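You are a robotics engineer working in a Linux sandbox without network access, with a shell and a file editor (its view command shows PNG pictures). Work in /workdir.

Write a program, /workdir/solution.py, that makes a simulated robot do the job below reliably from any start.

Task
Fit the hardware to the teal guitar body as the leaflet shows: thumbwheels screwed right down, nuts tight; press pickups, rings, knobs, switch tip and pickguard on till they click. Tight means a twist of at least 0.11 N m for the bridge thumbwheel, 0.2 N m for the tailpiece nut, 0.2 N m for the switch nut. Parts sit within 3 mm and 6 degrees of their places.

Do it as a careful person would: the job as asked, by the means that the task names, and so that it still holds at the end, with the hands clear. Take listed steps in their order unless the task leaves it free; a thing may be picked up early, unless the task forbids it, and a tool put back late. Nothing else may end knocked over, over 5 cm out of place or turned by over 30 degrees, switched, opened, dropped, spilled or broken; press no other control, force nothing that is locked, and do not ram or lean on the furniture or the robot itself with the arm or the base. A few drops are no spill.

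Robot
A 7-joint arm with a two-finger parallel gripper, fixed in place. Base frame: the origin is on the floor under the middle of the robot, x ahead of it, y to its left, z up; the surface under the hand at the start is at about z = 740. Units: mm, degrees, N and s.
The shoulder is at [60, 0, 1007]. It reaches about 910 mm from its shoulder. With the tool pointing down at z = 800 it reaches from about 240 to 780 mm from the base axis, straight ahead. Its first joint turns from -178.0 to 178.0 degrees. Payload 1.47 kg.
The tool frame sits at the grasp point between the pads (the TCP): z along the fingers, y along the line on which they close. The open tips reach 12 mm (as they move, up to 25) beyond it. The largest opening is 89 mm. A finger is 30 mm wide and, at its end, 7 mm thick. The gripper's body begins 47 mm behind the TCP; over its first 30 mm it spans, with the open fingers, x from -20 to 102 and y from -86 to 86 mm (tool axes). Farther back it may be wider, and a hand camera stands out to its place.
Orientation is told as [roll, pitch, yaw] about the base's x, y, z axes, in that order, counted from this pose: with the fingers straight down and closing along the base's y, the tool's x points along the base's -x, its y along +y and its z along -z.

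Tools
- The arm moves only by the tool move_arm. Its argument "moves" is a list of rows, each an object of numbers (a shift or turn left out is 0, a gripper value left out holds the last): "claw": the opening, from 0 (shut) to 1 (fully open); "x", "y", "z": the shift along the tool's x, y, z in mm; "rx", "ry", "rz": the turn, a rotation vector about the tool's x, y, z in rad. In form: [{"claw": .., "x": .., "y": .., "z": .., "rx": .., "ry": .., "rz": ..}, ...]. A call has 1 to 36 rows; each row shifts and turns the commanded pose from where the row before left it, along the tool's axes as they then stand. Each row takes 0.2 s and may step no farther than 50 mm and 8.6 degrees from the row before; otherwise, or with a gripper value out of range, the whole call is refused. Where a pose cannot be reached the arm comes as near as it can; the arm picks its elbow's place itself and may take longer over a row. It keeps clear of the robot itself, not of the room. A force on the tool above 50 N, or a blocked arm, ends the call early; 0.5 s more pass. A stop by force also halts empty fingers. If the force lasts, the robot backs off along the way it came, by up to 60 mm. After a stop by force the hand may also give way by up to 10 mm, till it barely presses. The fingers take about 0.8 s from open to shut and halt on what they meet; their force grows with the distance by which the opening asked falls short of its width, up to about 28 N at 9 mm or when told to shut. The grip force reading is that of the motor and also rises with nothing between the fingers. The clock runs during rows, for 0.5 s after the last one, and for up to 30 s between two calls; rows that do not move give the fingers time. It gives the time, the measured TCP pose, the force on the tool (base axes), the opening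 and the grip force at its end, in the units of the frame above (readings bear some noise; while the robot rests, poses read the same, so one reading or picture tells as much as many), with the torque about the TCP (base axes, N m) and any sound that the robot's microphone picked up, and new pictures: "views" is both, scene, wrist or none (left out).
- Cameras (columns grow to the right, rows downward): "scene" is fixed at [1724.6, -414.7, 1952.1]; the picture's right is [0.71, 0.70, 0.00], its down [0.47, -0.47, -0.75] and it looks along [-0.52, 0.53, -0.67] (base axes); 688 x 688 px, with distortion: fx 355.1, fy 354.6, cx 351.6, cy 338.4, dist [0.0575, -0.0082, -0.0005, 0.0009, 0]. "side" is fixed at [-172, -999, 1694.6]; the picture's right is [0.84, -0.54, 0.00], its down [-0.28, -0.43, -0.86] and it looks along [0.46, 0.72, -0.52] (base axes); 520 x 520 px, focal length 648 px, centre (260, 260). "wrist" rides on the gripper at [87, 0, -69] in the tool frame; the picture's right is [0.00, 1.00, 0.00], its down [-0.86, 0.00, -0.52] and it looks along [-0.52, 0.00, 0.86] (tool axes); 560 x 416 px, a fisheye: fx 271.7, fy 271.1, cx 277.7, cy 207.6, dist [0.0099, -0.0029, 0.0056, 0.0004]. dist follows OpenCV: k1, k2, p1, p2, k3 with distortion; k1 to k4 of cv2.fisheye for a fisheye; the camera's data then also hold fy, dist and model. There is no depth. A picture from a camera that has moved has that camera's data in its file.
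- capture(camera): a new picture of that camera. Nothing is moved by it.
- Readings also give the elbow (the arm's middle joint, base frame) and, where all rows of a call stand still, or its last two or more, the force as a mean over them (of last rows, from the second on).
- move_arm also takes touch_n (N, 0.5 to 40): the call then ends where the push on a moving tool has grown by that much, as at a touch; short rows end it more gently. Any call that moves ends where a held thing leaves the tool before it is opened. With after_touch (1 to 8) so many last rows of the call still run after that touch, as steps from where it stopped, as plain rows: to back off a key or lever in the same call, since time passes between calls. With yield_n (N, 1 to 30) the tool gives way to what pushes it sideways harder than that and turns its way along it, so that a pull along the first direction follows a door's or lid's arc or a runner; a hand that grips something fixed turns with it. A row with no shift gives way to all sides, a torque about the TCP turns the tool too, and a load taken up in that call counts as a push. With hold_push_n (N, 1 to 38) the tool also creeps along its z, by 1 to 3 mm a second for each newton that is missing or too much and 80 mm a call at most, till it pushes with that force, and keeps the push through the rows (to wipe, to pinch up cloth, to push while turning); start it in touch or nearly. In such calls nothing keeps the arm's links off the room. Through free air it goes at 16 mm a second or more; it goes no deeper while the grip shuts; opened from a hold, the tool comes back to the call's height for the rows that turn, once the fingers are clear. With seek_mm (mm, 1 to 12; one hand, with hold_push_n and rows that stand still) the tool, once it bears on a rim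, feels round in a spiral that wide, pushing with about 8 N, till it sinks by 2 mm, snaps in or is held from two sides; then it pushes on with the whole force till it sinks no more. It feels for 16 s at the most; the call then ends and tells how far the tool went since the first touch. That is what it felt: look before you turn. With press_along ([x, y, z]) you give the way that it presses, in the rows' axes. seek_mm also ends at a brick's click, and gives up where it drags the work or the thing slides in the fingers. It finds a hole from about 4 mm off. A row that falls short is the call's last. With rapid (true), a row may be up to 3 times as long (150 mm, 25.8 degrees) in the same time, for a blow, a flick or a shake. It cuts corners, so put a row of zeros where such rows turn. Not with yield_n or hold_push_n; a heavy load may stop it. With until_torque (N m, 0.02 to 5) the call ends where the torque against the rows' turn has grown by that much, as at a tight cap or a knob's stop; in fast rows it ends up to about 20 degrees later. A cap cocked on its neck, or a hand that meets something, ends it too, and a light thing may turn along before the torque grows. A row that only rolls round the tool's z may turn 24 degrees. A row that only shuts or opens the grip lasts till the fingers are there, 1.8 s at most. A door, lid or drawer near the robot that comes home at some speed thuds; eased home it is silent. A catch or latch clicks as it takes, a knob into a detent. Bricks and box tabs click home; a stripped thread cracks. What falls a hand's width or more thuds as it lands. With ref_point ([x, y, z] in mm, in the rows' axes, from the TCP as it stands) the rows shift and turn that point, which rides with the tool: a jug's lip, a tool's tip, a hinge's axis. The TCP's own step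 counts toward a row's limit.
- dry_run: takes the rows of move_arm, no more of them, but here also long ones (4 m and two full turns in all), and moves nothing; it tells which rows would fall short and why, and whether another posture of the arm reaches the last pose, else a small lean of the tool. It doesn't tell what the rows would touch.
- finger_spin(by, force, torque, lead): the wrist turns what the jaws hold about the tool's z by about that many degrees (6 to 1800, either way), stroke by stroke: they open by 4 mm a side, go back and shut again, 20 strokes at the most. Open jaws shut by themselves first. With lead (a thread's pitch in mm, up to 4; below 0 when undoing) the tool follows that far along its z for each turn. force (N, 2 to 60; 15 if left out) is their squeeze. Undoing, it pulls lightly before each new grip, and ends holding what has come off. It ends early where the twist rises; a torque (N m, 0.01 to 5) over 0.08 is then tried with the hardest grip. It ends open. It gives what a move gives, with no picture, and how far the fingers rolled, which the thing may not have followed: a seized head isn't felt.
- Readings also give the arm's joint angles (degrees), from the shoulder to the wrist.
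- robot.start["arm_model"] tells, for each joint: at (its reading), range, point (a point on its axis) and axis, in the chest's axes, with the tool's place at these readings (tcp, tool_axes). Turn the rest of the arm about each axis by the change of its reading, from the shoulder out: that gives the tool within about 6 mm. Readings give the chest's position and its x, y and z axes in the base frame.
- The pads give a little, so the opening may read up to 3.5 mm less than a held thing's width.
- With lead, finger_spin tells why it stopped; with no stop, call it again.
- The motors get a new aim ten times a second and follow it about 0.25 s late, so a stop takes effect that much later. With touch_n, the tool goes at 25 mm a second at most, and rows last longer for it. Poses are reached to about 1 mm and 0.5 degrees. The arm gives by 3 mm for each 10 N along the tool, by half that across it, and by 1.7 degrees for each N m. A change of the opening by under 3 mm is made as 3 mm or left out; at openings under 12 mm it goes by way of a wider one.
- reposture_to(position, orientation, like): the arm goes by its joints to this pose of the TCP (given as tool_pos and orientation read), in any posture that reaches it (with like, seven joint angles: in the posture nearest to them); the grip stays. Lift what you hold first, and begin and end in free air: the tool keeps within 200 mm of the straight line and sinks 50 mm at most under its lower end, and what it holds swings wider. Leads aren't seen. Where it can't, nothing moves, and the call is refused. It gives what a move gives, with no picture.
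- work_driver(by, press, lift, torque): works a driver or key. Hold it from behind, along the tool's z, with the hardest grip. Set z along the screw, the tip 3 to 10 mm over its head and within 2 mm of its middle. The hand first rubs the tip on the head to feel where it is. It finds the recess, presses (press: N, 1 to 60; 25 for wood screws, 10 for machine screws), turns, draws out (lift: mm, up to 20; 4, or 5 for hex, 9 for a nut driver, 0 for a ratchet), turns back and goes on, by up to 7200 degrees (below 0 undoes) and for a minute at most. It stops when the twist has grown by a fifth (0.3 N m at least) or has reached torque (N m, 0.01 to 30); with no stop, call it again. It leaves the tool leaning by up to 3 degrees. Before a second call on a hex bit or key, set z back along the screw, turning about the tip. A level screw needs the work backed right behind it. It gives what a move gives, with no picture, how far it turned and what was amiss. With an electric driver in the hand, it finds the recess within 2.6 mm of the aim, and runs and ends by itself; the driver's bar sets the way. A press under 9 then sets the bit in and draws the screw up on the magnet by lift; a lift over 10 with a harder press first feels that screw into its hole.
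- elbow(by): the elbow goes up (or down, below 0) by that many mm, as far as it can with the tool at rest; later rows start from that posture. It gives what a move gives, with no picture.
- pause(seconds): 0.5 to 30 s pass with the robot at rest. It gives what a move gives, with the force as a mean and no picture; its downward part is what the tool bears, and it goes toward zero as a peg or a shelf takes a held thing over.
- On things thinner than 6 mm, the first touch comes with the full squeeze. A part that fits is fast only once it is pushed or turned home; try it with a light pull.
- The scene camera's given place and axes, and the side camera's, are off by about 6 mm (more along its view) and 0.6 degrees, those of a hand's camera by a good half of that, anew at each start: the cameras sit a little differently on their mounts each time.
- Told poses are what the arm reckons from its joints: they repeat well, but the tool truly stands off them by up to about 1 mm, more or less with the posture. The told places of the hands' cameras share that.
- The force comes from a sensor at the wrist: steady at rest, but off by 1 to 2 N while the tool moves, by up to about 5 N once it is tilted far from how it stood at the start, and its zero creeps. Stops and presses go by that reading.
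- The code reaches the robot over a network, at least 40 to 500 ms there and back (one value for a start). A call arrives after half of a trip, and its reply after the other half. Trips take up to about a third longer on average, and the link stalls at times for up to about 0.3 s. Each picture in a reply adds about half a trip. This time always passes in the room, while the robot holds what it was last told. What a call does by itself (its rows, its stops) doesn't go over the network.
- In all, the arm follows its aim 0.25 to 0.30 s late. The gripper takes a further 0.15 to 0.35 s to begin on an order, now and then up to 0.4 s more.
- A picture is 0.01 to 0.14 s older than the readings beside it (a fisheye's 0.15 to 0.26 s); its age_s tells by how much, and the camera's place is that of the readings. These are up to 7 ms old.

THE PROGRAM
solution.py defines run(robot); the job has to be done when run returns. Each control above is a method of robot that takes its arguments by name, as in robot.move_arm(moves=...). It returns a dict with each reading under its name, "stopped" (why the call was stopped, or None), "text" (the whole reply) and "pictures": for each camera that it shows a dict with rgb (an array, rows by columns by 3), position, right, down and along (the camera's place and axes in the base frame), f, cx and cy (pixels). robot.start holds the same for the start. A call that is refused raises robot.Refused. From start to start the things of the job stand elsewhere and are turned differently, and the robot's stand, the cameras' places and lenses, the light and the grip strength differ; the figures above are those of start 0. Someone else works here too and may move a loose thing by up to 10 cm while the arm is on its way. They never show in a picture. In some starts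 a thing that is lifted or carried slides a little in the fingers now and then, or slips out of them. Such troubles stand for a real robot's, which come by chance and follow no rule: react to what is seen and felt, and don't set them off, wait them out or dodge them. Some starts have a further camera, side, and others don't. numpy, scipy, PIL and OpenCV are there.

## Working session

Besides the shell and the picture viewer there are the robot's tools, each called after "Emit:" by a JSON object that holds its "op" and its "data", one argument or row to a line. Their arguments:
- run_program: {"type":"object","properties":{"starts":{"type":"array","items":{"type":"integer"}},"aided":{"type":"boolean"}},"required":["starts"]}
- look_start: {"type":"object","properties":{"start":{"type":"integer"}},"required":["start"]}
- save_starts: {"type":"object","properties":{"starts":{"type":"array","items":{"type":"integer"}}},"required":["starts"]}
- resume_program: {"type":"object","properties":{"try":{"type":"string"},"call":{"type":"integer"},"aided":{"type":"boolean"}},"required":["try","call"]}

Start 0 reads:
time_s: 0.0
tool_pos: [393.1, -30.0, 1056.4]
orientation: [0.0, 0.0, 0.0]
force: [0.0, 0.2, 0.1]
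torque: [-0.03, 0.0, 0.0]
grip_width: 88.8
gripper_force: 0.1
joint angles: [70.5, -54.0, -47.7, 125.7, -37.0, 95.7, -146.6]
elbow: [23.8, -217.1, 1207.9]
chest position: [-0.1, -0.0, 1007.0]
chest axes: [[1.0, -0.0004, 0.0], [0.0004, 1.0, 0.0], [0.0, 0.0, 1.0]]
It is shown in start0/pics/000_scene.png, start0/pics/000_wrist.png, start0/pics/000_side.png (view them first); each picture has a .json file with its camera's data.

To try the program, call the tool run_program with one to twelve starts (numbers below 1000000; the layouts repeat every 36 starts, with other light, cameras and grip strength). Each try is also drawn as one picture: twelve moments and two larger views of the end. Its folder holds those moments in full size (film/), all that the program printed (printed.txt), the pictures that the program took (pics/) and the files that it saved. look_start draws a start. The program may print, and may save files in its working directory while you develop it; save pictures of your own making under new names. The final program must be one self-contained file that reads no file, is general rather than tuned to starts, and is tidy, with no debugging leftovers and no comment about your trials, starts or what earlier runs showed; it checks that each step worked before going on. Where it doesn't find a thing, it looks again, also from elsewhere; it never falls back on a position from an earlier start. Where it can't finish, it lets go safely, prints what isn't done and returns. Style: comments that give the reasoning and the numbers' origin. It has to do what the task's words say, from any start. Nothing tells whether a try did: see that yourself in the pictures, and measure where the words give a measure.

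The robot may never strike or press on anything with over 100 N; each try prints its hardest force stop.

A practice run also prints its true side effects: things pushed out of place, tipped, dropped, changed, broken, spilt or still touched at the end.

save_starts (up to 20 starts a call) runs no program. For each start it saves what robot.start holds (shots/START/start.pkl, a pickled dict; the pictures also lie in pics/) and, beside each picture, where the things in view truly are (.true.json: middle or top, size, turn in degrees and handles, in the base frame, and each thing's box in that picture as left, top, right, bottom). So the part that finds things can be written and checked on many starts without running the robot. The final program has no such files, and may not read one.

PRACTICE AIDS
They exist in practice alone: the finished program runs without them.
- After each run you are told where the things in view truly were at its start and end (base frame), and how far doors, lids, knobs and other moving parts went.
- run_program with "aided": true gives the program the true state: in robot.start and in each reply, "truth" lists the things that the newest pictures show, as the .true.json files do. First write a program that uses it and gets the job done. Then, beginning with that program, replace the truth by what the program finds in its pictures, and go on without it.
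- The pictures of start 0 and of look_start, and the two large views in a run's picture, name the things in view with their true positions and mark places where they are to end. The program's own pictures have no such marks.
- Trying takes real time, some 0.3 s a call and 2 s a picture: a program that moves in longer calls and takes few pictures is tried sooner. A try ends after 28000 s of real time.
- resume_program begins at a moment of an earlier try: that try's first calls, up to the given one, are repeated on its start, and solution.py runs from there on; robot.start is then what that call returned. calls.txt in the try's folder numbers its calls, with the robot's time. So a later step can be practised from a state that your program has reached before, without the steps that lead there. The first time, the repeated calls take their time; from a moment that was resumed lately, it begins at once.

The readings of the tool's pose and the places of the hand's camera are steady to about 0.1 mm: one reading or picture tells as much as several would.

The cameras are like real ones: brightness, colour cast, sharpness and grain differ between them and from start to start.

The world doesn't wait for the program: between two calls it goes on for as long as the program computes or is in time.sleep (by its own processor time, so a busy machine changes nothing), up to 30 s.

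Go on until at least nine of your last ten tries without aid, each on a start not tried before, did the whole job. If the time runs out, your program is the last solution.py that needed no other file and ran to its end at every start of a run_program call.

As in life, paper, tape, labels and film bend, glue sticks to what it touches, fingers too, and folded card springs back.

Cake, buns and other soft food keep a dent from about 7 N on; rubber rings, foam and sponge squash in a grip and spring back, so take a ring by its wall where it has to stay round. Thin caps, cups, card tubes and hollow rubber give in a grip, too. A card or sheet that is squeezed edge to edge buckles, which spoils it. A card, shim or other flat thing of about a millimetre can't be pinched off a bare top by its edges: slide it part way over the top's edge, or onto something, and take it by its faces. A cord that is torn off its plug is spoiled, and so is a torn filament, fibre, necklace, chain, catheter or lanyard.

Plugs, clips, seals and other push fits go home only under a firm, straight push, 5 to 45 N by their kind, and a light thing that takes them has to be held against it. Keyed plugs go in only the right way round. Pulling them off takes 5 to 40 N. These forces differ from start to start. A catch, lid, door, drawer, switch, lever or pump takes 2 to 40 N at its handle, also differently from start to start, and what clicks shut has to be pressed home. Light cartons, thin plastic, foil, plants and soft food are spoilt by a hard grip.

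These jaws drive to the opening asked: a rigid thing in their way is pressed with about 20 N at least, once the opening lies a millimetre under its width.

```bash
cd /workdir && ls -laR . | head -60 && cat start0/pics/*.json
```

```text
.:
total 16
drwxr-xr-x  4 agent agent 4096 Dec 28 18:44 .
drwxr-xr-x 22 root  root  4096 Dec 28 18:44 ..
drwxr-xr-x  2 agent agent 4096 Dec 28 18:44 pics
drwxr-xr-x  3 agent agent 4096 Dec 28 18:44 start0

./pics:
total 8
drwxr-xr-x 2 agent agent 4096 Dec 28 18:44 .
drwxr-xr-x 4 agent agent 4096 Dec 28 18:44 ..

./start0:
total 12
drwxr-xr-x 3 agent agent 4096 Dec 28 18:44 .
drwxr-xr-x 4 agent agent 4096 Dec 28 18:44 ..
drwxr-xr-x 2 agent agent 4096 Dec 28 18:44 pics

./start0/pics:
total 1544
drwxr-xr-x 2 agent agent   4096 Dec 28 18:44 .
drwxr-xr-x 3 agent agent   4096 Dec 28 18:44 ..
-rw-r--r-- 1 agent agent    276 Jan  1  1970 000_scene.json
-rw-r--r-- 1 agent agent 782133 Jan  1  1970 000_scene.png
-rw-r--r-- 1 agent agent    197 Jan  1  1970 000_side.json
-rw-r--r-- 1 agent agent 451601 Jan  1  1970 000_side.png
-rw-r--r-- 1 agent agent    267 Jan  1  1970 000_wrist.json
-rw-r--r-- 1 agent agent 322707 Jan  1  1970 000_wrist.png
{"position": [1724.6, -414.7, 1952.1], "right": [0.7103, 0.7039, 0.0], "down": [0.4694, -0.4737, -0.7451], "along": [-0.5245, 0.5293, -0.6669], "f": 355.1, "cx": 351.6, "cy": 338.4, "fy": 354.6, "dist": [0.0575, -0.0082, -0.0005, 0.0009, 0], "model": "radial", "age_s": 0.074}{"position": [-172.0, -999.0, 1694.6], "right": [0.8411, -0.5409, 0.0], "down": [-0.2795, -0.4345, -0.8562], "along": [0.4631, 0.7201, -0.5167], "f": 648.4, "cx": 260.0, "cy": 260.0, "age_s": 0.11}{"position": [306.9, -29.5, 1125.8], "right": [0.0004, 1.0, 0.0], "down": [0.8556, -0.0004, 0.5178], "along": [0.5178, -0.0002, -0.8556], "f":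 271.7, "cx": 277.7, "cy": 207.6, "fy": 271.1, "dist": [0.0099, -0.0029, 0.0056, 0.0004], "model": "fisheye", "age_s": 0.247}
```

View /workdir/start0/pics/000_scene.png

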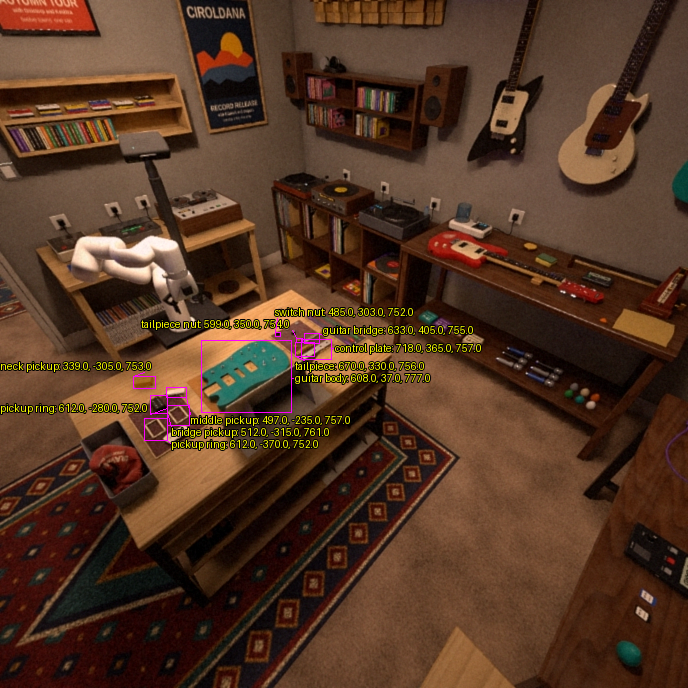

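View /workdir/start0/pics/000_wrist.png

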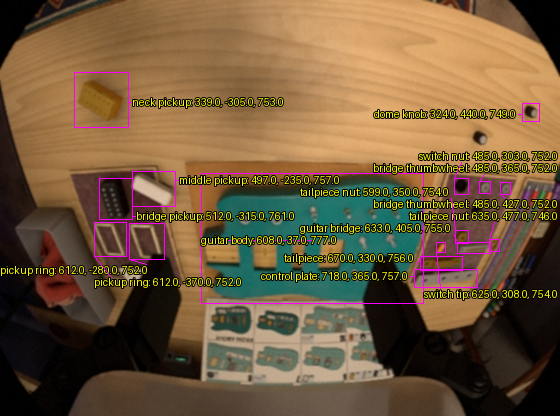

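View /workdir/start0/pics/000_side.png

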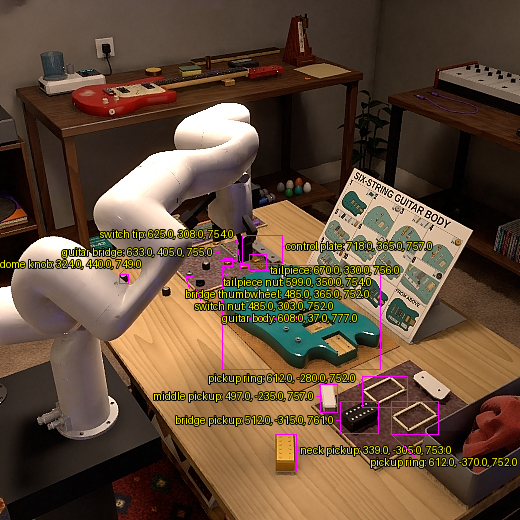

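Emit:
{"op": "save_starts", "data": {
  "starts": [0,1,2,3,4,5,6,7,8,9,10,11,12,13,14,15,16,17,18,19]
}}

```text
shots/0: start.pkl, pics/000_scene.true.json, pics/000_wrist.true.json, pics/000_side.true.json
shots/1: start.pkl, pics/000_scene.true.json, pics/000_wrist.true.json, pics/000_side.true.json
shots/2: start.pkl, pics/000_scene.true.json, pics/000_wrist.true.json, pics/000_side.true.json
shots/3: start.pkl, pics/000_scene.true.json, pics/000_wrist.true.json, pics/000_side.true.json
shots/4: start.pkl, pics/000_scene.true.json, pics/000_wrist.true.json, pics/000_side.true.json
shots/5: start.pkl, pics/000_scene.true.json, pics/000_wrist.true.json, pics/000_side.true.json
shots/6: start.pkl, pics/000_scene.true.json, pics/000_wrist.true.json, pics/000_side.true.json
shots/7: start.pkl, pics/000_scene.true.json, pics/000_wrist.true.json, pics/000_side.true.json
shots/8: start.pkl, pics/000_scene.true.json, pics/000_wrist.true.json, pics/000_side.true.json
shots/9: start.pkl, pics/000_scene.true.json, pics/000_wrist.true.json, pics/000_side.true.json
shots/10: start.pkl, pics/000_scene.true.json, pics/000_wrist.true.json, pics/000_side.true.json
shots/11: start.pkl, pics/000_scene.true.json, pics/000_wrist.true.json, pics/000_side.true.json
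shots/12: start.pkl, pics/000_scene.true.json, pics/000_wrist.true.json, pics/000_side.true.json
shots/13: start.pkl, pics/000_scene.true.json, pics/000_wrist.true.json, pics/000_side.true.json
shots/14: start.pkl, pics/000_scene.true.json, pics/000_wrist.true.json, pics/000_side.true.json
shots/15: start.pkl, pics/000_scene.true.json, pics/000_wrist.true.json, pics/000_side.true.json
shots/16: start.pkl, pics/000_scene.true.json, pics/000_wrist.true.json, pics/000_side.true.json
shots/17: start.pkl, pics/000_scene.true.json, pics/000_wrist.true.json, pics/000_side.true.json
shots/18: start.pkl, pics/000_scene.true.json, pics/000_wrist.true.json, pics/000_side.true.json
shots/19: start.pkl, pics/000_scene.true.json, pics/000_wrist.true.json, pics/000_side.true.json
```

```bash
cd /workdir && nproc && free -g && python3 -c "import numpy, scipy, cv2, PIL, sys; print(sys.version, numpy.__version__, scipy.__version__, cv2.__version__, PIL.__version__)"; pip list 2>/dev/null
```

```text
2
               total        used        free      shared  buff/cache   available
Mem:               3           0           3           0           0           3
Swap:              0           0           0
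3.13.15 (main, Aug  5 2026, 12:25:43) [GCC 15.3.0] 2.3.5 1.16.1 4.12.0 12.3.0
```

Emit:
{"op": "save_starts", "data": {
  "starts": [20,21,22,23,24,25,26,27,28,29,30,31,32,33,34,35]
}}

```text
shots/20: start.pkl, pics/000_scene.true.json, pics/000_wrist.true.json, pics/000_side.true.json
shots/21: start.pkl, pics/000_scene.true.json, pics/000_wrist.true.json, pics/000_side.true.json
shots/22: start.pkl, pics/000_scene.true.json, pics/000_wrist.true.json, pics/000_side.true.json
shots/23: start.pkl, pics/000_scene.true.json, pics/000_wrist.true.json, pics/000_side.true.json
shots/24: start.pkl, pics/000_scene.true.json, pics/000_wrist.true.json, pics/000_side.true.json
shots/25: start.pkl, pics/000_scene.true.json, pics/000_wrist.true.json, pics/000_side.true.json
shots/26: start.pkl, pics/000_scene.true.json, pics/000_wrist.true.json, pics/000_side.true.json
shots/27: start.pkl, pics/000_scene.true.json, pics/000_wrist.true.json, pics/000_side.true.json
shots/28: start.pkl, pics/000_scene.true.json, pics/000_wrist.true.json, pics/000_side.true.json
shots/29: start.pkl, pics/000_scene.true.json, pics/000_wrist.true.json, pics/000_side.true.json
shots/30: start.pkl, pics/000_scene.true.json, pics/000_wrist.true.json, pics/000_side.true.json
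shots/31: start.pkl, pics/000_scene.true.json, pics/000_wrist.true.json, pics/000_side.true.json
shots/32: start.pkl, pics/000_scene.true.json, pics/000_wrist.true.json, pics/000_side.true.json
shots/33: start.pkl, pics/000_scene.true.json, pics/000_wrist.true.json, pics/000_side.true.json
shots/34: start.pkl, pics/000_scene.true.json, pics/000_wrist.true.json, pics/000_side.true.json
shots/35: start.pkl, pics/000_scene.true.json, pics/000_wrist.true.json, pics/000_side.true.json
```

```bash
cd /workdir && ls -R shots/0 && python3 -c "
import pickle
d=pickle.load(open('shots/0/start.pkl','rb'))
for k,v in d.items():
    if k=='pictures':
        for c,p in v.items(): print(c,{a:(b if a!='rgb' else b.shape) for a,b in p.items()})
    else: print(k,':',v)
"; for f in shots/0/pics/*.true.json; do echo $f; cat $f; echo; done
```

```text
shots/0:
pics
start.pkl

shots/0/pics:
000_scene.json
000_scene.png
000_scene.true.json
000_side.json
000_side.png
000_side.true.json
000_wrist.json
000_wrist.png
000_wrist.true.json
stopped : None
text : time_s: 0.0
tool_pos: [393.1, -30.0, 1056.4]
orientation: [0.0, 0.0, 0.0]
force: [0.0, 0.2, 0.1]
torque: [-0.03, 0.0, 0.0]
grip_width: 88.8
gripper_force: 0.1
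joint angles: [70.5, -54.0, -47.7, 125.7, -37.0, 95.7, -146.6]
elbow: [23.8, -217.1, 1207.9]
chest position: [-0.1, -0.0, 1007.0]
chest axes: [[1.0, -0.0004, 0.0], [0.0004, 1.0, 0.0], [0.0, 0.0, 1.0]]
time_s : 0.0
tool_pos : [393.1, -30.0, 1056.4]
orientation : [0.0, 0.0, 0.0]
force : [0.0, 0.2, 0.1]
torque : [-0.03, 0.0, 0.0]
grip_width : 88.8
gripper_force : 0.1
joint angles : [70.5, -54.0, -47.7, 125.7, -37.0, 95.7, -146.6]
elbow : [23.8, -217.1, 1207.9]
chest position : [-0.1, -0.0, 1007.0]
chest axes : [[1.0, -0.0004, 0.0], [0.0004, 1.0, 0.0], [0.0, 0.0, 1.0]]
scene {'position': array([1724.6, -414.7, 1952.1]), 'right': array([0.7103, 0.7039, 0.    ]), 'down': array([ 0.4694, -0.4737, -0.7451]), 'along': array([-0.5245,  0.5293, -0.6669]), 'f': 355.1, 'cx': 351.6, 'cy': 338.4, 'fy': 354.6, 'dist': array([ 0.0575, -0.0082, -0.0005,  0.0009,  0.    ]), 'model': 'radial', 'age_s': 0.074, 'rgb': (688, 688, 3)}
wrist {'position': array([ 306.9,  -29.5, 1125.8]), 'right': array([4.e-04, 1.e+00, 0.e+00]), 'down': array([ 8.556e-01, -4.000e-04,  5.178e-01]), 'along': array([ 5.178e-01, -2.000e-04, -8.556e-01]), 'f': 271.7, 'cx': 277.7, 'cy': 207.6, 'fy': 271.1, 'dist': array([ 0.0099, -0.0029,  0.0056,  0.0004]), 'model': 'fisheye', 'age_s': 0.247, 'rgb': (416, 560, 3)}
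side {'position': array([-172. , -999. , 1694.6]), 'right': array([ 0.8411, -0.5409,  0.    ]), 'down': array([-0.2795, -0.4345, -0.8562]), 'along': array([ 0.4631,  0.7201, -0.5167]), 'f': 648.4, 'cx': 260.0, 'cy': 260.0, 'age_s': 0.11, 'rgb': (520, 520, 3)}
arm_model : {'at': [70.5, -54.0, -47.73, 125.72, -36.99, 95.66, -146.65], 'range': [[-175.0, 175.0], [-116.0, 118.0], [-175.0, 175.0], [-3.0, 181.0], [-175.0, 175.0], [-95.0, 178.0], [-175.0, 175.0]], 'point': [[60.0, 0.0, 0.0], [60.0, 0.0, 0.0], [-19.1, -223.4, 172.2], [24.4, -216.8, 200.8], [329.6, -71.7, 296.2], [329.6, -71.7, 296.2], [393.1, -29.9, 199.2]], 'axis': [[0.0, 0.0, 1.0], [-0.9426, 0.3338, 0.0], [-0.2701, -0.7626, 0.5878], [-0.4889, 0.6346, 0.5986], [0.8311, 0.5472, 0.0987], [-0.5499, 0.8352, -0.0001], [0.0001, -0.0001, -1.0]], 'slides': [False, False, False, False, False, False, False], 'tcp': [393.1, -29.9, 49.4], 'tool_axes': [[-1.0, -0.0002, -0.0001], [-0.0002, 1.0, -0.0001], [0.0001, -0.0001, -1.0]]}
shots/0/pics/000_scene.true.json
{"time_s": 0.0, "things": [{"name": "guitar body", "centre": [608.0, 37.0, 777.0], "size": [386.0, 274.0, 67.0], "yaw": -90.0, "tilt": 0, "foot_top_z": [744.0, 811.0], "box": [201, 340, 291, 412]}, {"name": "guitar bridge", "centre": [633.0, 405.0, 755.0], "size": [14.0, 88.0, 14.0], "yaw": 0.0, "tilt": 0, "foot_top_z": [748.0, 762.0], "box": [304, 333, 319, 343]}, {"name": "tailpiece", "centre": [670.0, 330.0, 756.0], "size": [20.0, 104.0, 16.0], "yaw": 0.0, "tilt": 0, "foot_top_z": [748.0, 764.0], "box": [295, 342, 314, 356]}, {"name": "control plate", "centre": [718.0, 365.0, 757.0], "size": [172.0, 32.0, 3.0], "yaw": -90.0, "tilt": 0, "foot_top_z": [756.0, 759.0], "box": [301, 339, 331, 359]}, {"name": "bridge thumbwheel", "centre": [485.0, 427.0, 752.0], "size":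 [22.0, 22.0, 8.0], "yaw": -90.0, "tilt": 0, "foot_top_z": [748.0, 756.0]}, {"name": "bridge thumbwheel", "centre": [485.0, 365.0, 752.0], "size": [22.0, 22.0, 8.0], "yaw": -90.0, "tilt": 0, "foot_top_z": [748.0, 756.0]}, {"name": "tailpiece nut", "centre": [635.0, 477.0, 746.0], "size": [25.0, 25.0, 13.0], "yaw": 2.0, "tilt": 0, "foot_top_z": [740.0, 753.0]}, {"name": "tailpiece nut", "centre": [599.0, 350.0, 754.0], "size": [25.0, 25.0, 13.0], "yaw": -89.0, "tilt": 0, "foot_top_z": [748.0, 761.0], "box": [296, 338, 302, 342]}, {"name": "neck pickup", "centre": [339.0, -305.0, 753.0], "size": [38.0, 70.0, 27.0], "yaw": 146.0, "tilt": 0, "foot_top_z": [740.0, 767.0], "box": [133, 376, 155, 388]}, {"name": "middle pickup", "centre": [497.0, -235.0, 757.0], "size": [18.0, 70.0, 27.0], "yaw": 82.0, "tilt": 90, "foot_top_z": [748.0, 766.0], "box": [166, 387, 186, 397]}, {"name": "bridge pickup", "centre": [512.0, -315.0, 761.0], "size": [38.0, 70.0, 27.0], "yaw": -90.0, "tilt": 0, "foot_top_z": [748.0, 775.0], "box": [150, 395, 167, 413]}, {"name": "pickup ring", "centre": [612.0, -280.0, 752.0], "size": [50.0, 82.0, 9.0], "yaw": -90.0, "tilt": 0, "foot_top_z": [748.0, 757.0], "box": [167, 405, 189, 425]}, {"name": "pickup ring", "centre": [612.0, -370.0, 752.0], "size": [50.0, 82.0, 9.0], "yaw": -90.0, "tilt": 0, "foot_top_z": [748.0, 757.0], "box": [144, 418, 167, 440]}, {"name": "switch nut", "centre": [485.0, 303.0, 752.0], "size": [26.0, 26.0, 9.0], "yaw": -90.0, "tilt": 0, "foot_top_z": [748.0, 757.0], "box": [275, 332, 280, 336]}, {"name": "switch tip", "centre": [625.0, 308.0, 754.0], "size": [12.0, 12.0, 20.0], "yaw": -104.0, "tilt": 90, "foot_top_z": [746.0, 762.0]}, {"name": "dome knob", "centre": [324.0, 440.0, 749.0], "size": [22.0, 22.0, 18.0], "yaw": -4.0, "tilt":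 0, "foot_top_z": [740.0, 759.0]}]}
shots/0/pics/000_side.true.json
{"time_s": 0.0, "things": [{"name": "guitar body", "centre": [608.0, 37.0, 777.0], "size": [386.0, 274.0, 67.0], "yaw": -90.0, "tilt": 0, "foot_top_z": [744.0, 811.0], "box": [222, 265, 380, 369]}, {"name": "guitar bridge", "centre": [633.0, 405.0, 755.0], "size": [14.0, 88.0, 14.0], "yaw": 0.0, "tilt": 0, "foot_top_z": [748.0, 762.0], "box": [219, 243, 237, 260]}, {"name": "tailpiece", "centre": [670.0, 330.0, 756.0], "size": [20.0, 104.0, 16.0], "yaw": 0.0, "tilt": 0, "foot_top_z": [748.0, 764.0], "box": [249, 254, 266, 270]}, {"name": "control plate", "centre": [718.0, 365.0, 757.0], "size": [172.0, 32.0, 3.0], "yaw": -90.0, "tilt": 0, "foot_top_z": [756.0, 759.0], "box": [242, 235, 282, 263]}, {"name": "bridge thumbwheel", "centre": [485.0, 427.0, 752.0], "size": [22.0, 22.0, 8.0], "yaw": -90.0, "tilt": 0, "foot_top_z": [748.0, 756.0]}, {"name": "bridge thumbwheel", "centre": [485.0, 365.0, 752.0], "size": [22.0, 22.0, 8.0], "yaw": -90.0, "tilt": 0, "foot_top_z": [748.0, 756.0], "box": [185, 269, 193, 276]}, {"name": "tailpiece nut", "centre": [635.0, 477.0, 746.0], "size": [25.0, 25.0, 13.0], "yaw": 2.0, "tilt": 0, "foot_top_z": [740.0, 753.0]}, {"name": "tailpiece nut", "centre": [599.0, 350.0, 754.0], "size": [25.0, 25.0, 13.0], "yaw": -89.0, "tilt": 0, "foot_top_z": [748.0, 761.0], "box": [223, 258, 232, 266]}, {"name": "neck pickup", "centre": [339.0, -305.0, 753.0], "size": [38.0, 70.0, 27.0], "yaw": 146.0, "tilt": 0, "foot_top_z": [740.0, 767.0], "box": [275, 434, 296, 471]}, {"name": "middle pickup", "centre": [497.0, -235.0, 757.0], "size": [18.0, 70.0, 27.0], "yaw": 82.0, "tilt": 90, "foot_top_z": [748.0, 766.0], "box": [320, 384, 337, 412]}, {"name": "bridge pickup", "centre": [512.0, -315.0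, 761.0], "size": [38.0, 70.0, 27.0], "yaw": -90.0, "tilt": 0, "foot_top_z": [748.0, 775.0], "box": [340, 401, 378, 433]}, {"name": "pickup ring", "centre": [612.0, -280.0, 752.0], "size": [50.0, 82.0, 9.0], "yaw": -90.0, "tilt": 0, "foot_top_z": [748.0, 757.0], "box": [362, 376, 407, 407]}, {"name": "pickup ring", "centre": [612.0, -370.0, 752.0], "size": [50.0, 82.0, 9.0], "yaw": -90.0, "tilt": 0, "foot_top_z": [748.0, 757.0], "box": [391, 401, 438, 434]}, {"name": "switch nut", "centre": [485.0, 303.0, 752.0], "size": [26.0, 26.0, 9.0], "yaw": -90.0, "tilt": 0, "foot_top_z": [748.0, 757.0], "box": [195, 279, 205, 287]}, {"name": "switch tip", "centre": [625.0, 308.0, 754.0], "size": [12.0, 12.0, 20.0], "yaw": -104.0, "tilt": 90, "foot_top_z": [746.0, 762.0], "box": [240, 264, 248, 269]}, {"name": "dome knob", "centre": [324.0, 440.0, 749.0], "size": [22.0, 22.0, 18.0], "yaw": -4.0, "tilt": 0, "foot_top_z": [740.0, 759.0], "box": [119, 274, 128, 283]}]}
shots/0/pics/000_wrist.true.json
{"time_s": 0.0, "things": [{"name": "guitar body", "centre": [608.0, 37.0, 777.0], "size": [386.0, 274.0, 67.0], "yaw": -90.0, "tilt": 0, "foot_top_z": [744.0, 811.0], "box": [201, 173, 423, 303]}, {"name": "guitar bridge", "centre": [633.0, 405.0, 755.0], "size": [14.0, 88.0, 14.0], "yaw": 0.0, "tilt": 0, "foot_top_z": [748.0, 762.0], "box": [457, 242, 490, 253]}, {"name": "tailpiece", "centre": [670.0, 330.0, 756.0], "size": [20.0, 104.0, 16.0], "yaw": 0.0, "tilt": 0, "foot_top_z": [748.0, 764.0], "box": [420, 256, 462, 270]}, {"name": "control plate", "centre": [718.0, 365.0, 757.0], "size": [172.0, 32.0, 3.0], "yaw": -90.0, "tilt": 0, "foot_top_z": [756.0, 759.0], "box": [414, 269, 477, 287]}, {"name": "bridge thumbwheel", "centre": [485.0, 427.0, 752.0], "size": [22.0, 22.0, 8.0], "yaw":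 -90.0, "tilt": 0, "foot_top_z": [748.0, 756.0], "box": [500, 182, 510, 194]}, {"name": "bridge thumbwheel", "centre": [485.0, 365.0, 752.0], "size": [22.0, 22.0, 8.0], "yaw": -90.0, "tilt": 0, "foot_top_z": [748.0, 756.0], "box": [479, 181, 490, 193]}, {"name": "tailpiece nut", "centre": [635.0, 477.0, 746.0], "size": [25.0, 25.0, 13.0], "yaw": 2.0, "tilt": 0, "foot_top_z": [740.0, 753.0], "box": [489, 239, 499, 251]}, {"name": "tailpiece nut", "centre": [599.0, 350.0, 754.0], "size": [25.0, 25.0, 13.0], "yaw": -89.0, "tilt": 0, "foot_top_z": [748.0, 761.0], "box": [455, 230, 468, 243]}, {"name": "neck pickup", "centre": [339.0, -305.0, 753.0], "size": [38.0, 70.0, 27.0], "yaw": 146.0, "tilt": 0, "foot_top_z": [740.0, 767.0], "box": [74, 72, 128, 127]}, {"name": "middle pickup", "centre": [497.0, -235.0, 757.0], "size": [18.0, 70.0, 27.0], "yaw": 82.0, "tilt": 90, "foot_top_z": [748.0, 766.0], "box": [132, 171, 175, 206]}, {"name": "bridge pickup", "centre": [512.0, -315.0, 761.0], "size": [38.0, 70.0, 27.0], "yaw": -90.0, "tilt": 0, "foot_top_z": [748.0, 775.0], "box": [99, 178, 132, 219]}, {"name": "pickup ring", "centre": [612.0, -280.0, 752.0], "size": [50.0, 82.0, 9.0], "yaw": -90.0, "tilt": 0, "foot_top_z": [748.0, 757.0], "box": [129, 223, 164, 259]}, {"name": "pickup ring", "centre": [612.0, -370.0, 752.0], "size": [50.0, 82.0, 9.0], "yaw": -90.0, "tilt": 0, "foot_top_z": [748.0, 757.0], "box": [94, 222, 126, 256]}, {"name": "switch nut", "centre": [485.0, 303.0, 752.0], "size": [26.0, 26.0, 9.0], "yaw": -90.0, "tilt": 0, "foot_top_z": [748.0, 757.0], "box": [454, 178, 468, 194]}, {"name": "switch tip", "centre": [625.0, 308.0, 754.0], "size": [12.0, 12.0, 20.0], "yaw": -104.0, "tilt": 90, "foot_top_z": [746.0, 762.0], "box": [436, 242, 445, 252]}, {"name": "dome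 knob", "centre": [324.0, 440.0, 749.0], "size": [22.0, 22.0, 18.0], "yaw": -4.0, "tilt": 0, "foot_top_z": [740.0, 759.0], "box": [522, 103, 539, 121]}]}
```

```bash
cd /workdir && cat > /tmp/tab.py <<'E'
import json,glob
for s in range(36):
    th={}
    seen=[]
    for f in sorted(glob.glob(f'shots/{s}/pics/*.true.json')):
        for t in json.load(open(f))['things']:
            key=(t['name'],tuple(t['centre']))
            th[key]=t
    print('--- start',s)
    for k,t in sorted(th.items()):
        print('  ',t['name'].ljust(18),t['centre'],t['size'],'yaw',t['yaw'],'tilt',t['tilt'],t['foot_top_z'], {a:b for a,b in t.items() if a not in('name','centre','size','yaw','tilt','foot_top_z','box')} or '')
E
python3 /tmp/tab.py | head -150
```

```text
--- start 0
   bridge pickup      [512.0, -315.0, 761.0] [38.0, 70.0, 27.0] yaw -90.0 tilt 0 [748.0, 775.0] 
   bridge thumbwheel  [485.0, 365.0, 752.0] [22.0, 22.0, 8.0] yaw -90.0 tilt 0 [748.0, 756.0] 
   bridge thumbwheel  [485.0, 427.0, 752.0] [22.0, 22.0, 8.0] yaw -90.0 tilt 0 [748.0, 756.0] 
   control plate      [718.0, 365.0, 757.0] [172.0, 32.0, 3.0] yaw -90.0 tilt 0 [756.0, 759.0] 
   dome knob          [324.0, 440.0, 749.0] [22.0, 22.0, 18.0] yaw -4.0 tilt 0 [740.0, 759.0] 
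   guitar body        [608.0, 37.0, 777.0] [386.0, 274.0, 67.0] yaw -90.0 tilt 0 [744.0, 811.0] 
   guitar bridge      [633.0, 405.0, 755.0] [14.0, 88.0, 14.0] yaw 0.0 tilt 0 [748.0, 762.0] 
   middle pickup      [497.0, -235.0, 757.0] [18.0, 70.0, 27.0] yaw 82.0 tilt 90 [748.0, 766.0] 
   neck pickup        [339.0, -305.0, 753.0] [38.0, 70.0, 27.0] yaw 146.0 tilt 0 [740.0, 767.0] 
   pickup ring        [612.0, -370.0, 752.0] [50.0, 82.0, 9.0] yaw -90.0 tilt 0 [748.0, 757.0] 
   pickup ring        [612.0, -280.0, 752.0] [50.0, 82.0, 9.0] yaw -90.0 tilt 0 [748.0, 757.0] 
   switch nut         [485.0, 303.0, 752.0] [26.0, 26.0, 9.0] yaw -90.0 tilt 0 [748.0, 757.0] 
   switch tip         [625.0, 308.0, 754.0] [12.0, 12.0, 20.0] yaw -104.0 tilt 90 [746.0, 762.0] 
   tailpiece          [670.0, 330.0, 756.0] [20.0, 104.0, 16.0] yaw 0.0 tilt 0 [748.0, 764.0] 
   tailpiece nut      [599.0, 350.0, 754.0] [25.0, 25.0, 13.0] yaw -89.0 tilt 0 [748.0, 761.0] 
   tailpiece nut      [635.0, 477.0, 746.0] [25.0, 25.0, 13.0] yaw 2.0 tilt 0 [740.0, 753.0] 
--- start 1
   bridge pickup      [431.0, -340.0, 757.0] [38.0, 70.0, 27.0] yaw 22.0 tilt 15 [740.0, 775.0] 
   bridge thumbwheel  [485.0, 265.0, 752.0] [22.0, 22.0, 8.0] yaw -90.0 tilt 0 [748.0, 756.0] 
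   bridge thumbwheel  [524.0, 372.0, 749.0] [22.0, 22.0, 8.0] yaw 9.0 tilt 28 [739.0, 758.0] 
   control plate      [718.0, 265.0, 757.0] [172.0, 32.0, 3.0] yaw -90.0 tilt 0 [756.0, 759.0] 
   dome knob          [427.0, 367.0, 749.0] [22.0, 22.0, 18.0] yaw -60.0 tilt 0 [740.0, 759.0] 
   guitar body        [609.0, -77.0, 777.0] [386.0, 274.0, 67.0] yaw -90.0 tilt 0 [744.0, 811.0] 
   guitar bridge      [648.0, 257.0, 755.0] [14.0, 88.0, 14.0] yaw -171.0 tilt 0 [748.0, 762.0] 
   middle pickup      [516.0, -309.0, 756.0] [18.0, 70.0, 27.0] yaw 90.0 tilt 95 [744.0, 767.0] 
   neck pickup        [443.0, -521.0, 758.0] [38.0, 70.0, 27.0] yaw -5.0 tilt 16 [740.0, 776.0] 
   pickup ring        [598.0, -467.0, 752.0] [50.0, 82.0, 9.0] yaw 8.0 tilt 0 [748.0, 757.0] 
   pickup ring        [612.0, -380.0, 752.0] [50.0, 82.0, 9.0] yaw -90.0 tilt 0 [748.0, 757.0] 
   switch nut         [441.0, 141.0, 744.0] [26.0, 26.0, 9.0] yaw 155.0 tilt 0 [740.0, 749.0] 
   switch tip         [674.0, 326.0, 754.0] [12.0, 12.0, 20.0] yaw 58.0 tilt 90 [746.0, 762.0] 
   tailpiece          [617.0, 156.0, 754.0] [20.0, 104.0, 16.0] yaw 79.0 tilt 18 [740.0, 767.0] 
   tailpiece nut      [591.0, 265.0, 754.0] [25.0, 25.0, 13.0] yaw -90.0 tilt 0 [748.0, 761.0] 
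   tailpiece nut      [611.0, 353.0, 754.0] [25.0, 25.0, 13.0] yaw 158.0 tilt 0 [748.0, 761.0] 
--- start 2
   bridge pickup      [420.0, -281.0, 753.0] [38.0, 70.0, 27.0] yaw -160.0 tilt 0 [740.0, 767.0] 
   bridge thumbwheel  [485.0, 365.0, 752.0] [22.0, 22.0, 8.0] yaw -90.0 tilt 0 [748.0, 756.0] 
   bridge thumbwheel  [490.0, 470.0, 750.0] [22.0, 22.0, 8.0] yaw -60.0 tilt 35 [738.0, 761.0] 
   control plate      [718.0, 365.0, 757.0] [172.0, 32.0, 3.0] yaw -90.0 tilt 0 [756.0, 759.0] 
   dome knob          [407.0, 402.0, 749.0] [22.0, 22.0, 18.0] yaw 119.0 tilt 0 [740.0, 759.0] 
   guitar body        [609.0, 23.0, 777.0] [386.0, 274.0, 67.0] yaw -90.0 tilt 0 [744.0, 811.0] 
   guitar bridge      [633.0, 405.0, 755.0] [14.0, 88.0, 14.0] yaw 0.0 tilt 0 [748.0, 762.0] 
   middle pickup      [488.0, -247.0, 757.0] [18.0, 70.0, 27.0] yaw 111.0 tilt 90 [748.0, 766.0] 
   neck pickup        [512.0, -387.0, 761.0] [38.0, 70.0, 27.0] yaw -90.0 tilt 0 [748.0, 775.0] 
   pickup ring        [612.0, -370.0, 752.0] [50.0, 82.0, 9.0] yaw -90.0 tilt 0 [748.0, 757.0] 
   pickup ring        [612.0, -280.0, 752.0] [50.0, 82.0, 9.0] yaw -90.0 tilt 0 [748.0, 757.0] 
   switch nut         [496.0, 259.0, 750.0] [26.0, 26.0, 9.0] yaw -152.0 tilt 28 [738.0, 762.0] 
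   switch tip         [659.0, 448.0, 754.0] [12.0, 12.0, 20.0] yaw -135.0 tilt 90 [746.0, 761.0] 
   tailpiece          [672.0, 357.0, 756.0] [20.0, 104.0, 16.0] yaw 178.0 tilt 0 [748.0, 764.0] 
   tailpiece nut      [590.0, 455.0, 754.0] [25.0, 25.0, 13.0] yaw 80.0 tilt 0 [748.0, 761.0] 
   tailpiece nut      [621.0, 292.0, 754.0] [25.0, 25.0, 13.0] yaw -177.0 tilt 0 [748.0, 761.0] 
--- start 3
   bridge pickup      [562.0, -315.0, 761.0] [38.0, 70.0, 27.0] yaw -90.0 tilt 0 [748.0, 775.0] 
   bridge thumbwheel  [528.0, 342.0, 752.0] [22.0, 22.0, 8.0] yaw -122.0 tilt 0 [748.0, 756.0] 
   bridge thumbwheel  [535.0, 427.0, 752.0] [22.0, 22.0, 8.0] yaw -90.0 tilt 0 [748.0, 756.0] 
   control plate      [768.0, 365.0, 757.0] [172.0, 32.0, 3.0] yaw -90.0 tilt 0 [756.0, 759.0] 
   dome knob          [575.0, 450.0, 757.0] [22.0, 22.0, 18.0] yaw 56.0 tilt 0 [748.0, 766.0] 
   guitar body        [659.0, 23.0, 777.0] [386.0, 274.0, 67.0] yaw -90.0 tilt 0 [744.0, 811.0] 
   guitar bridge      [683.0, 405.0, 755.0] [14.0, 88.0, 14.0] yaw 0.0 tilt 0 [748.0, 762.0] 
   middle pickup      [477.0, -294.0, 749.0] [18.0, 70.0, 27.0] yaw 33.0 tilt 90 [740.0, 758.0] 
   neck pickup        [431.0, -400.0, 753.0] [38.0, 70.0, 27.0] yaw 45.0 tilt 0 [740.0, 767.0] 
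   pickup ring        [662.0, -370.0, 752.0] [50.0, 82.0, 9.0] yaw -90.0 tilt 0 [748.0, 757.0] 
   pickup ring        [665.0, -238.0, 752.0] [50.0, 82.0, 9.0] yaw -128.0 tilt 0 [748.0, 757.0] 
   switch nut         [520.0, 247.0, 744.0] [26.0, 26.0, 9.0] yaw -151.0 tilt 0 [740.0, 749.0] 
   switch tip         [643.0, 322.0, 754.0] [12.0, 12.0, 20.0] yaw -90.0 tilt 90 [746.0, 761.0] 
   tailpiece          [720.0, 330.0, 756.0] [20.0, 104.0, 16.0] yaw 0.0 tilt 0 [748.0, 764.0] 
   tailpiece nut      [641.0, 427.0, 754.0] [25.0, 25.0, 13.0] yaw -90.0 tilt 0 [748.0, 761.0] 
   tailpiece nut      [660.0, 278.0, 754.0] [25.0, 25.0, 13.0] yaw -41.0 tilt 0 [748.0, 761.0] 
--- start 4
   bridge pickup      [512.0, -365.0, 761.0] [38.0, 70.0, 27.0] yaw -90.0 tilt 0 [748.0, 775.0] 
   bridge thumbwheel  [485.0, 315.0, 752.0] [22.0, 22.0, 8.0] yaw -90.0 tilt 0 [748.0, 756.0] 
   bridge thumbwheel  [485.0, 377.0, 752.0] [22.0, 22.0, 8.0] yaw -90.0 tilt 0 [748.0, 756.0] 
   control plate      [718.0, 315.0, 757.0] [172.0, 32.0, 3.0] yaw -90.0 tilt 0 [756.0, 759.0] 
   dome knob          [545.0, 402.0, 757.0] [22.0, 22.0, 18.0] yaw -92.0 tilt 0 [748.0, 766.0] 
   guitar body        [609.0, -27.0, 777.0] [386.0, 274.0, 67.0] yaw -90.0 tilt 0 [744.0, 811.0] 
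   guitar bridge      [633.0, 355.0, 755.0] [14.0, 88.0, 14.0] yaw 0.0 tilt 0 [748.0, 762.0] 
   middle pickup      [447.0, -297.0, 753.0] [18.0, 70.0, 27.0] yaw 179.0 tilt 112 [739.0, 766.0] 
   neck pickup        [502.0, -466.0, 761.0] [38.0, 70.0, 27.0] yaw 86.0 tilt 0 [748.0, 775.0] 
   pickup ring        [586.0, -284.0, 752.0] [50.0, 82.0, 9.0] yaw -148.0 tilt 0 [748.0, 757.0] 
   pickup ring        [612.0, -420.0, 752.0] [50.0, 82.0, 9.0] yaw -90.0 tilt 0 [748.0, 757.0] 
   switch nut         [493.0, 235.0, 752.0] [26.0, 26.0, 9.0] yaw -64.0 tilt 0 [748.0, 757.0] 
   switch tip         [640.0, 276.0, 754.0] [12.0, 12.0, 20.0] yaw 84.0 tilt 90 [746.0, 762.0] 
   tailpiece          [670.0, 280.0, 756.0] [20.0, 104.0, 16.0] yaw 0.0 tilt 0 [748.0, 764.0] 
   tailpiece nut      [591.0, 315.0, 754.0] [25.0, 25.0, 13.0] yaw -90.0 tilt 0 [748.0, 761.0] 
   tailpiece nut      [627.0, 429.0, 746.0] [25.0, 25.0, 13.0] yaw 156.0 tilt 0 [740.0, 753.0] 
--- start 5
   bridge pickup      [472.0, -345.0, 753.0] [38.0, 70.0, 27.0] yaw -82.0 tilt 0 [740.0, 767.0] 
   bridge thumbwheel  [535.0, 315.0, 752.0] [22.0, 22.0, 8.0] yaw -90.0 tilt 0 [748.0, 756.0] 
   bridge thumbwheel  [535.0, 377.0, 752.0] [22.0, 22.0, 8.0] yaw -90.0 tilt 0 [748.0, 756.0] 
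   control plate      [768.0, 315.0, 757.0] [172.0, 32.0, 3.0] yaw -90.0 tilt 0 [756.0, 759.0] 
   dome knob          [576.0, 379.0, 757.0] [22.0, 22.0, 18.0] yaw -11.0 tilt 0 [748.0, 766.0] 
   guitar body        [659.0, -27.0, 777.0] [386.0, 274.0, 67.0] yaw -90.0 tilt 0 [744.0, 811.0] 
   guitar bridge      [652.0, 197.0, 747.0] [14.0, 88.0, 14.0] yaw 85.0 tilt 90 [740.0, 754.0] 
   middle pickup      [492.0, -280.0, 754.0] [18.0, 70.0, 27.0] yaw 180.0 tilt 92 [740.0, 769.0] 
   neck pickup        [564.0, -408.0, 761.0] [38.0, 70.0, 27.0] yaw 8.0 tilt 0 [748.0, 775.0] 
   pickup ring        [654.0, -304.0, 752.0] [50.0, 82.0, 9.0] yaw 24.0 tilt 0 [748.0, 757.0] 
   pickup ring        [662.0, -420.0, 752.0] [50.0, 82.0, 9.0] yaw -90.0 tilt 0 [748.0, 757.0] 
   switch nut         [509.0, 208.0, 749.0] [26.0, 26.0, 9.0] yaw 152.0 tilt 25 [739.0, 760.0] 
   switch tip         [713.0, 401.0, 754.0] [12.0, 12.0, 20.0] yaw 60.0 tilt 90 [746.0, 762.0] 
   tailpiece          [720.0, 280.0, 756.0] [20.0, 104.0, 16.0] yaw 0.0 tilt 0 [748.0, 764.0] 
   tailpiece nut      [641.0, 377.0, 754.0] [25.0, 25.0, 13.0] yaw -90.0 tilt 0 [748.0, 761.0] 
   tailpiece nut      [671.0, 309.0, 754.0] [25.0, 25.0, 13.0] yaw -70.0 tilt 0 [748.0, 761.0] 
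--- start 6
   bridge pickup      [427.0, -350.0, 753.0] [38.0, 70.0, 27.0] yaw -156.0 tilt 0 [740.0, 767.0] 
   bridge thumbwheel  [485.0, 315.0, 752.0] [22.0, 22.0, 8.0] yaw -90.0 tilt 0 [748.0, 756.0] 
   bridge thumbwheel  [485.0, 377.0, 752.0] [22.0, 22.0, 8.0] yaw -90.0 tilt 0 [748.0, 756.0] 
   control plate      [718.0, 315.0, 757.0] [172.0, 32.0, 3.0] yaw -90.0 tilt 0 [756.0, 759.0] 
   dome knob          [538.0, 377.0, 757.0] [22.0, 22.0, 18.0] yaw -90.0 tilt 0 [748.0, 766.0] 
   guitar body        [609.0, -27.0, 777.0] [386.0, 274.0, 67.0] yaw -90.0 tilt 0 [744.0, 811.0] 
   guitar bridge      [633.0, 355.0, 755.0] [14.0, 88.0, 14.0] yaw 0.0 tilt 0 [748.0, 762.0] 
   middle pickup      [512.0, -305.0, 761.0] [18.0, 70.0, 27.0] yaw -90.0 tilt 0 [748.0, 775.0] 
   neck pickup        [452.0, -468.0, 760.0] [38.0, 70.0, 27.0] yaw 152.0 tilt 13 [740.0, 781.0] 
   pickup ring        [587.0, -318.0, 752.0] [50.0, 82.0, 9.0] yaw -1.0 tilt 0 [748.0, 757.0] 
   pickup ring        [612.0, -420.0, 752.0] [50.0, 82.0, 9.0] yaw -90.0 tilt 0 [748.0, 757.0] 
   switch nut         [451.0, 263.0, 749.0] [26.0, 26.0, 9.0] yaw -11.0 tilt 23 [739.0, 759.0] 
   switch tip         [665.0, 403.0, 754.0] [12.0, 12.0, 20.0] yaw -31.0 tilt 90 [746.0, 761.0] 
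   tailpiece          [651.0, 243.0, 756.0] [20.0, 104.0, 16.0] yaw -30.0 tilt 0 [748.0, 764.0] 
   tailpiece nut      [591.0, 315.0, 754.0] [25.0, 25.0, 13.0] yaw -90.0 tilt 0 [748.0, 761.0] 
   tailpiece nut      [591.0, 377.0, 754.0] [25.0, 25.0, 13.0] yaw -90.0 tilt 0 [748.0, 761.0] 
--- start 7
   bridge pickup      [473.0, -309.0, 753.0] [38.0, 70.0, 27.0] yaw 16.0 tilt 0 [740.0, 767.0] 
   bridge thumbwheel  [535.0, 327.0, 752.0] [22.0, 22.0, 8.0] yaw -90.0 tilt 0 [748.0, 756.0] 
   bridge thumbwheel  [546.0, 247.0, 752.0] [22.0, 22.0, 8.0] yaw -43.0 tilt 0 [748.0, 756.0] 
   control plate      [768.0, 265.0, 757.0] [172.0, 32.0, 3.0] yaw -90.0 tilt 0 [756.0, 759.0] 
   dome knob          [606.0, 378.0, 751.0] [22.0, 22.0, 18.0] yaw 1.0 tilt 89 [738.0, 764.0] 
   guitar body        [659.0, -77.0, 777.0] [386.0, 274.0, 67.0] yaw -90.0 tilt 0 [744.0, 811.0] 
   guitar bridge      [683.0, 305.0, 755.0] [14.0, 88.0, 14.0] yaw 0.0 tilt 0 [748.0, 762.0] 
   middle pickup      [471.0, -408.0, 749.0] [18.0, 70.0, 27.0] yaw 80.0 tilt 90 [740.0, 758.0] 
   neck pickup        [526.0, -491.0, 761.0] [38.0, 70.0, 27.0] yaw 95.0 tilt 0 [748.0, 775.0] 
   pickup ring        [657.0, -350.0, 752.0] [50.0, 82.0, 9.0] yaw 109.0 tilt 0 [748.0, 757.0] 
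   pickup ring        [662.0, -470.0, 752.0] [50.0, 82.0, 9.0] yaw -90.0 tilt 0 [748.0, 757.0] 
   switch nut         [506.0, 203.0, 751.0] [26.0, 26.0, 9.0] yaw 105.0 tilt 31 [738.0, 763.0] 
   switch tip         [682.0, 224.0, 754.0] [12.0, 12.0, 20.0] yaw 179.0 tilt 90 [746.0, 762.0] 
   tailpiece          [720.0, 230.0, 756.0] [20.0, 104.0, 16.0] yaw 0.0 tilt 0 [748.0, 764.0] 
   tailpiece nut      [641.0, 265.0, 754.0] [25.0, 25.0, 13.0] yaw -90.0 tilt 0 [748.0, 761.0] 
   tailpiece nut      [718.0, 377.0, 752.0] [25.0, 25.0, 13.0] yaw -1.0 tilt 90 [738.0, 767.0] 
--- start 8
   bridge pickup      [428.0, -213.0, 757.0] [38.0, 70.0, 27.0] yaw 102.0 tilt 14 [740.0, 775.0] 
   bridge thumbwheel  [485.0, 365.0, 752.0] [22.0, 22.0, 8.0] yaw -90.0 tilt 0 [748.0, 756.0] 
   bridge thumbwheel  [485.0, 427.0, 752.0] [22.0, 22.0, 8.0] yaw -90.0 tilt 0 [748.0, 756.0] 
   control plate      [718.0, 365.0, 757.0] [172.0, 32.0, 3.0] yaw -90.0 tilt 0 [756.0, 759.0] 
   dome knob          [365.0, 404.0, 749.0] [22.0, 22.0, 18.0] yaw -153.0 tilt 0 [740.0, 759.0] 
   guitar body        [609.0, 23.0, 777.0] [386.0, 274.0, 67.0] yaw -90.0 tilt 0 [744.0, 811.0] 
   guitar bridge      [633.0, 405.0, 755.0] [14.0, 88.0, 14.0] yaw 0.0 tilt 0 [748.0, 762.0] 
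   middle pickup      [499.0, -301.0, 757.0] [18.0, 70.0, 27.0] yaw -164.0 tilt 90 [748.0, 766.0] 
   neck pickup        [478.0, -403.0, 761.0] [38.0, 70.0, 27.0] yaw 104.0 tilt 0 [748.0, 775.0] 
   pickup ring        [612.0, -370.0, 752.0] [50.0, 82.0, 9.0] yaw -90.0 tilt 0 [748.0, 757.0] 
   pickup ring        [612.0, -280.0, 752.0] [50.0, 82.0, 9.0] yaw -90.0 tilt 0 [748.0, 757.0] 
   switch nut         [470.0, 321.0, 752.0] [26.0, 26.0, 9.0] yaw 43.0 tilt 0 [748.0, 757.0] 
   switch tip         [498.0, 483.0, 746.0] [12.0, 12.0, 20.0] yaw 137.0 tilt 90 [739.0, 753.0] Traceback (most recent call last):
  File "/tmp/tab.py", line 11, in <module>
    print('  ',t['name'].ljust(18),t['centre'],t['size'],'yaw',t['yaw'],'tilt',t['tilt'],t['foot_top_z'], {a:b for a,b in t.items() if a not in('name','centre','size','yaw','tilt','foot_top_z','box')} or '')
    ~~~~~^^^^^^^^^^^^^^^^^^^^^^^^^^^^^^^^^^^^^^^^^^^^^^^^^^^^^^^^^^^^^^^^^^^^^^^^^^^^^^^^^^^^^^^^^^^^^^^^^^^^^^^^^^^^^^^^^^^^^^^^^^^^^^^^^^^^^^^^^^^^^^^^^^^^^^^^^^^^^^^^^^^^^^^^^^^^^^^^^^^^^^^^^^^^^^^^^^^^^^
BrokenPipeError: [Errno 32] Broken pipe
```

```bash
cd /workdir && mkdir -p v && python3 -c "
from PIL import Image
ims=[Image.open(f'shots/{s}/pics/000_wrist.png') for s in range(9)]
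W,H=ims[0].size
print([i.size for i in ims])
m=Image.new('RGB',(W*3,H*3))
for i,im in enumerate(ims): m.paste(im,((i%3)*W,(i//3)*H))
m.save('v/m.png')
"
```

```text
[(560, 416), (560, 416), (560, 416), (560, 416), (560, 416), (560, 416), (560, 416), (560, 416), (560, 416)]
```

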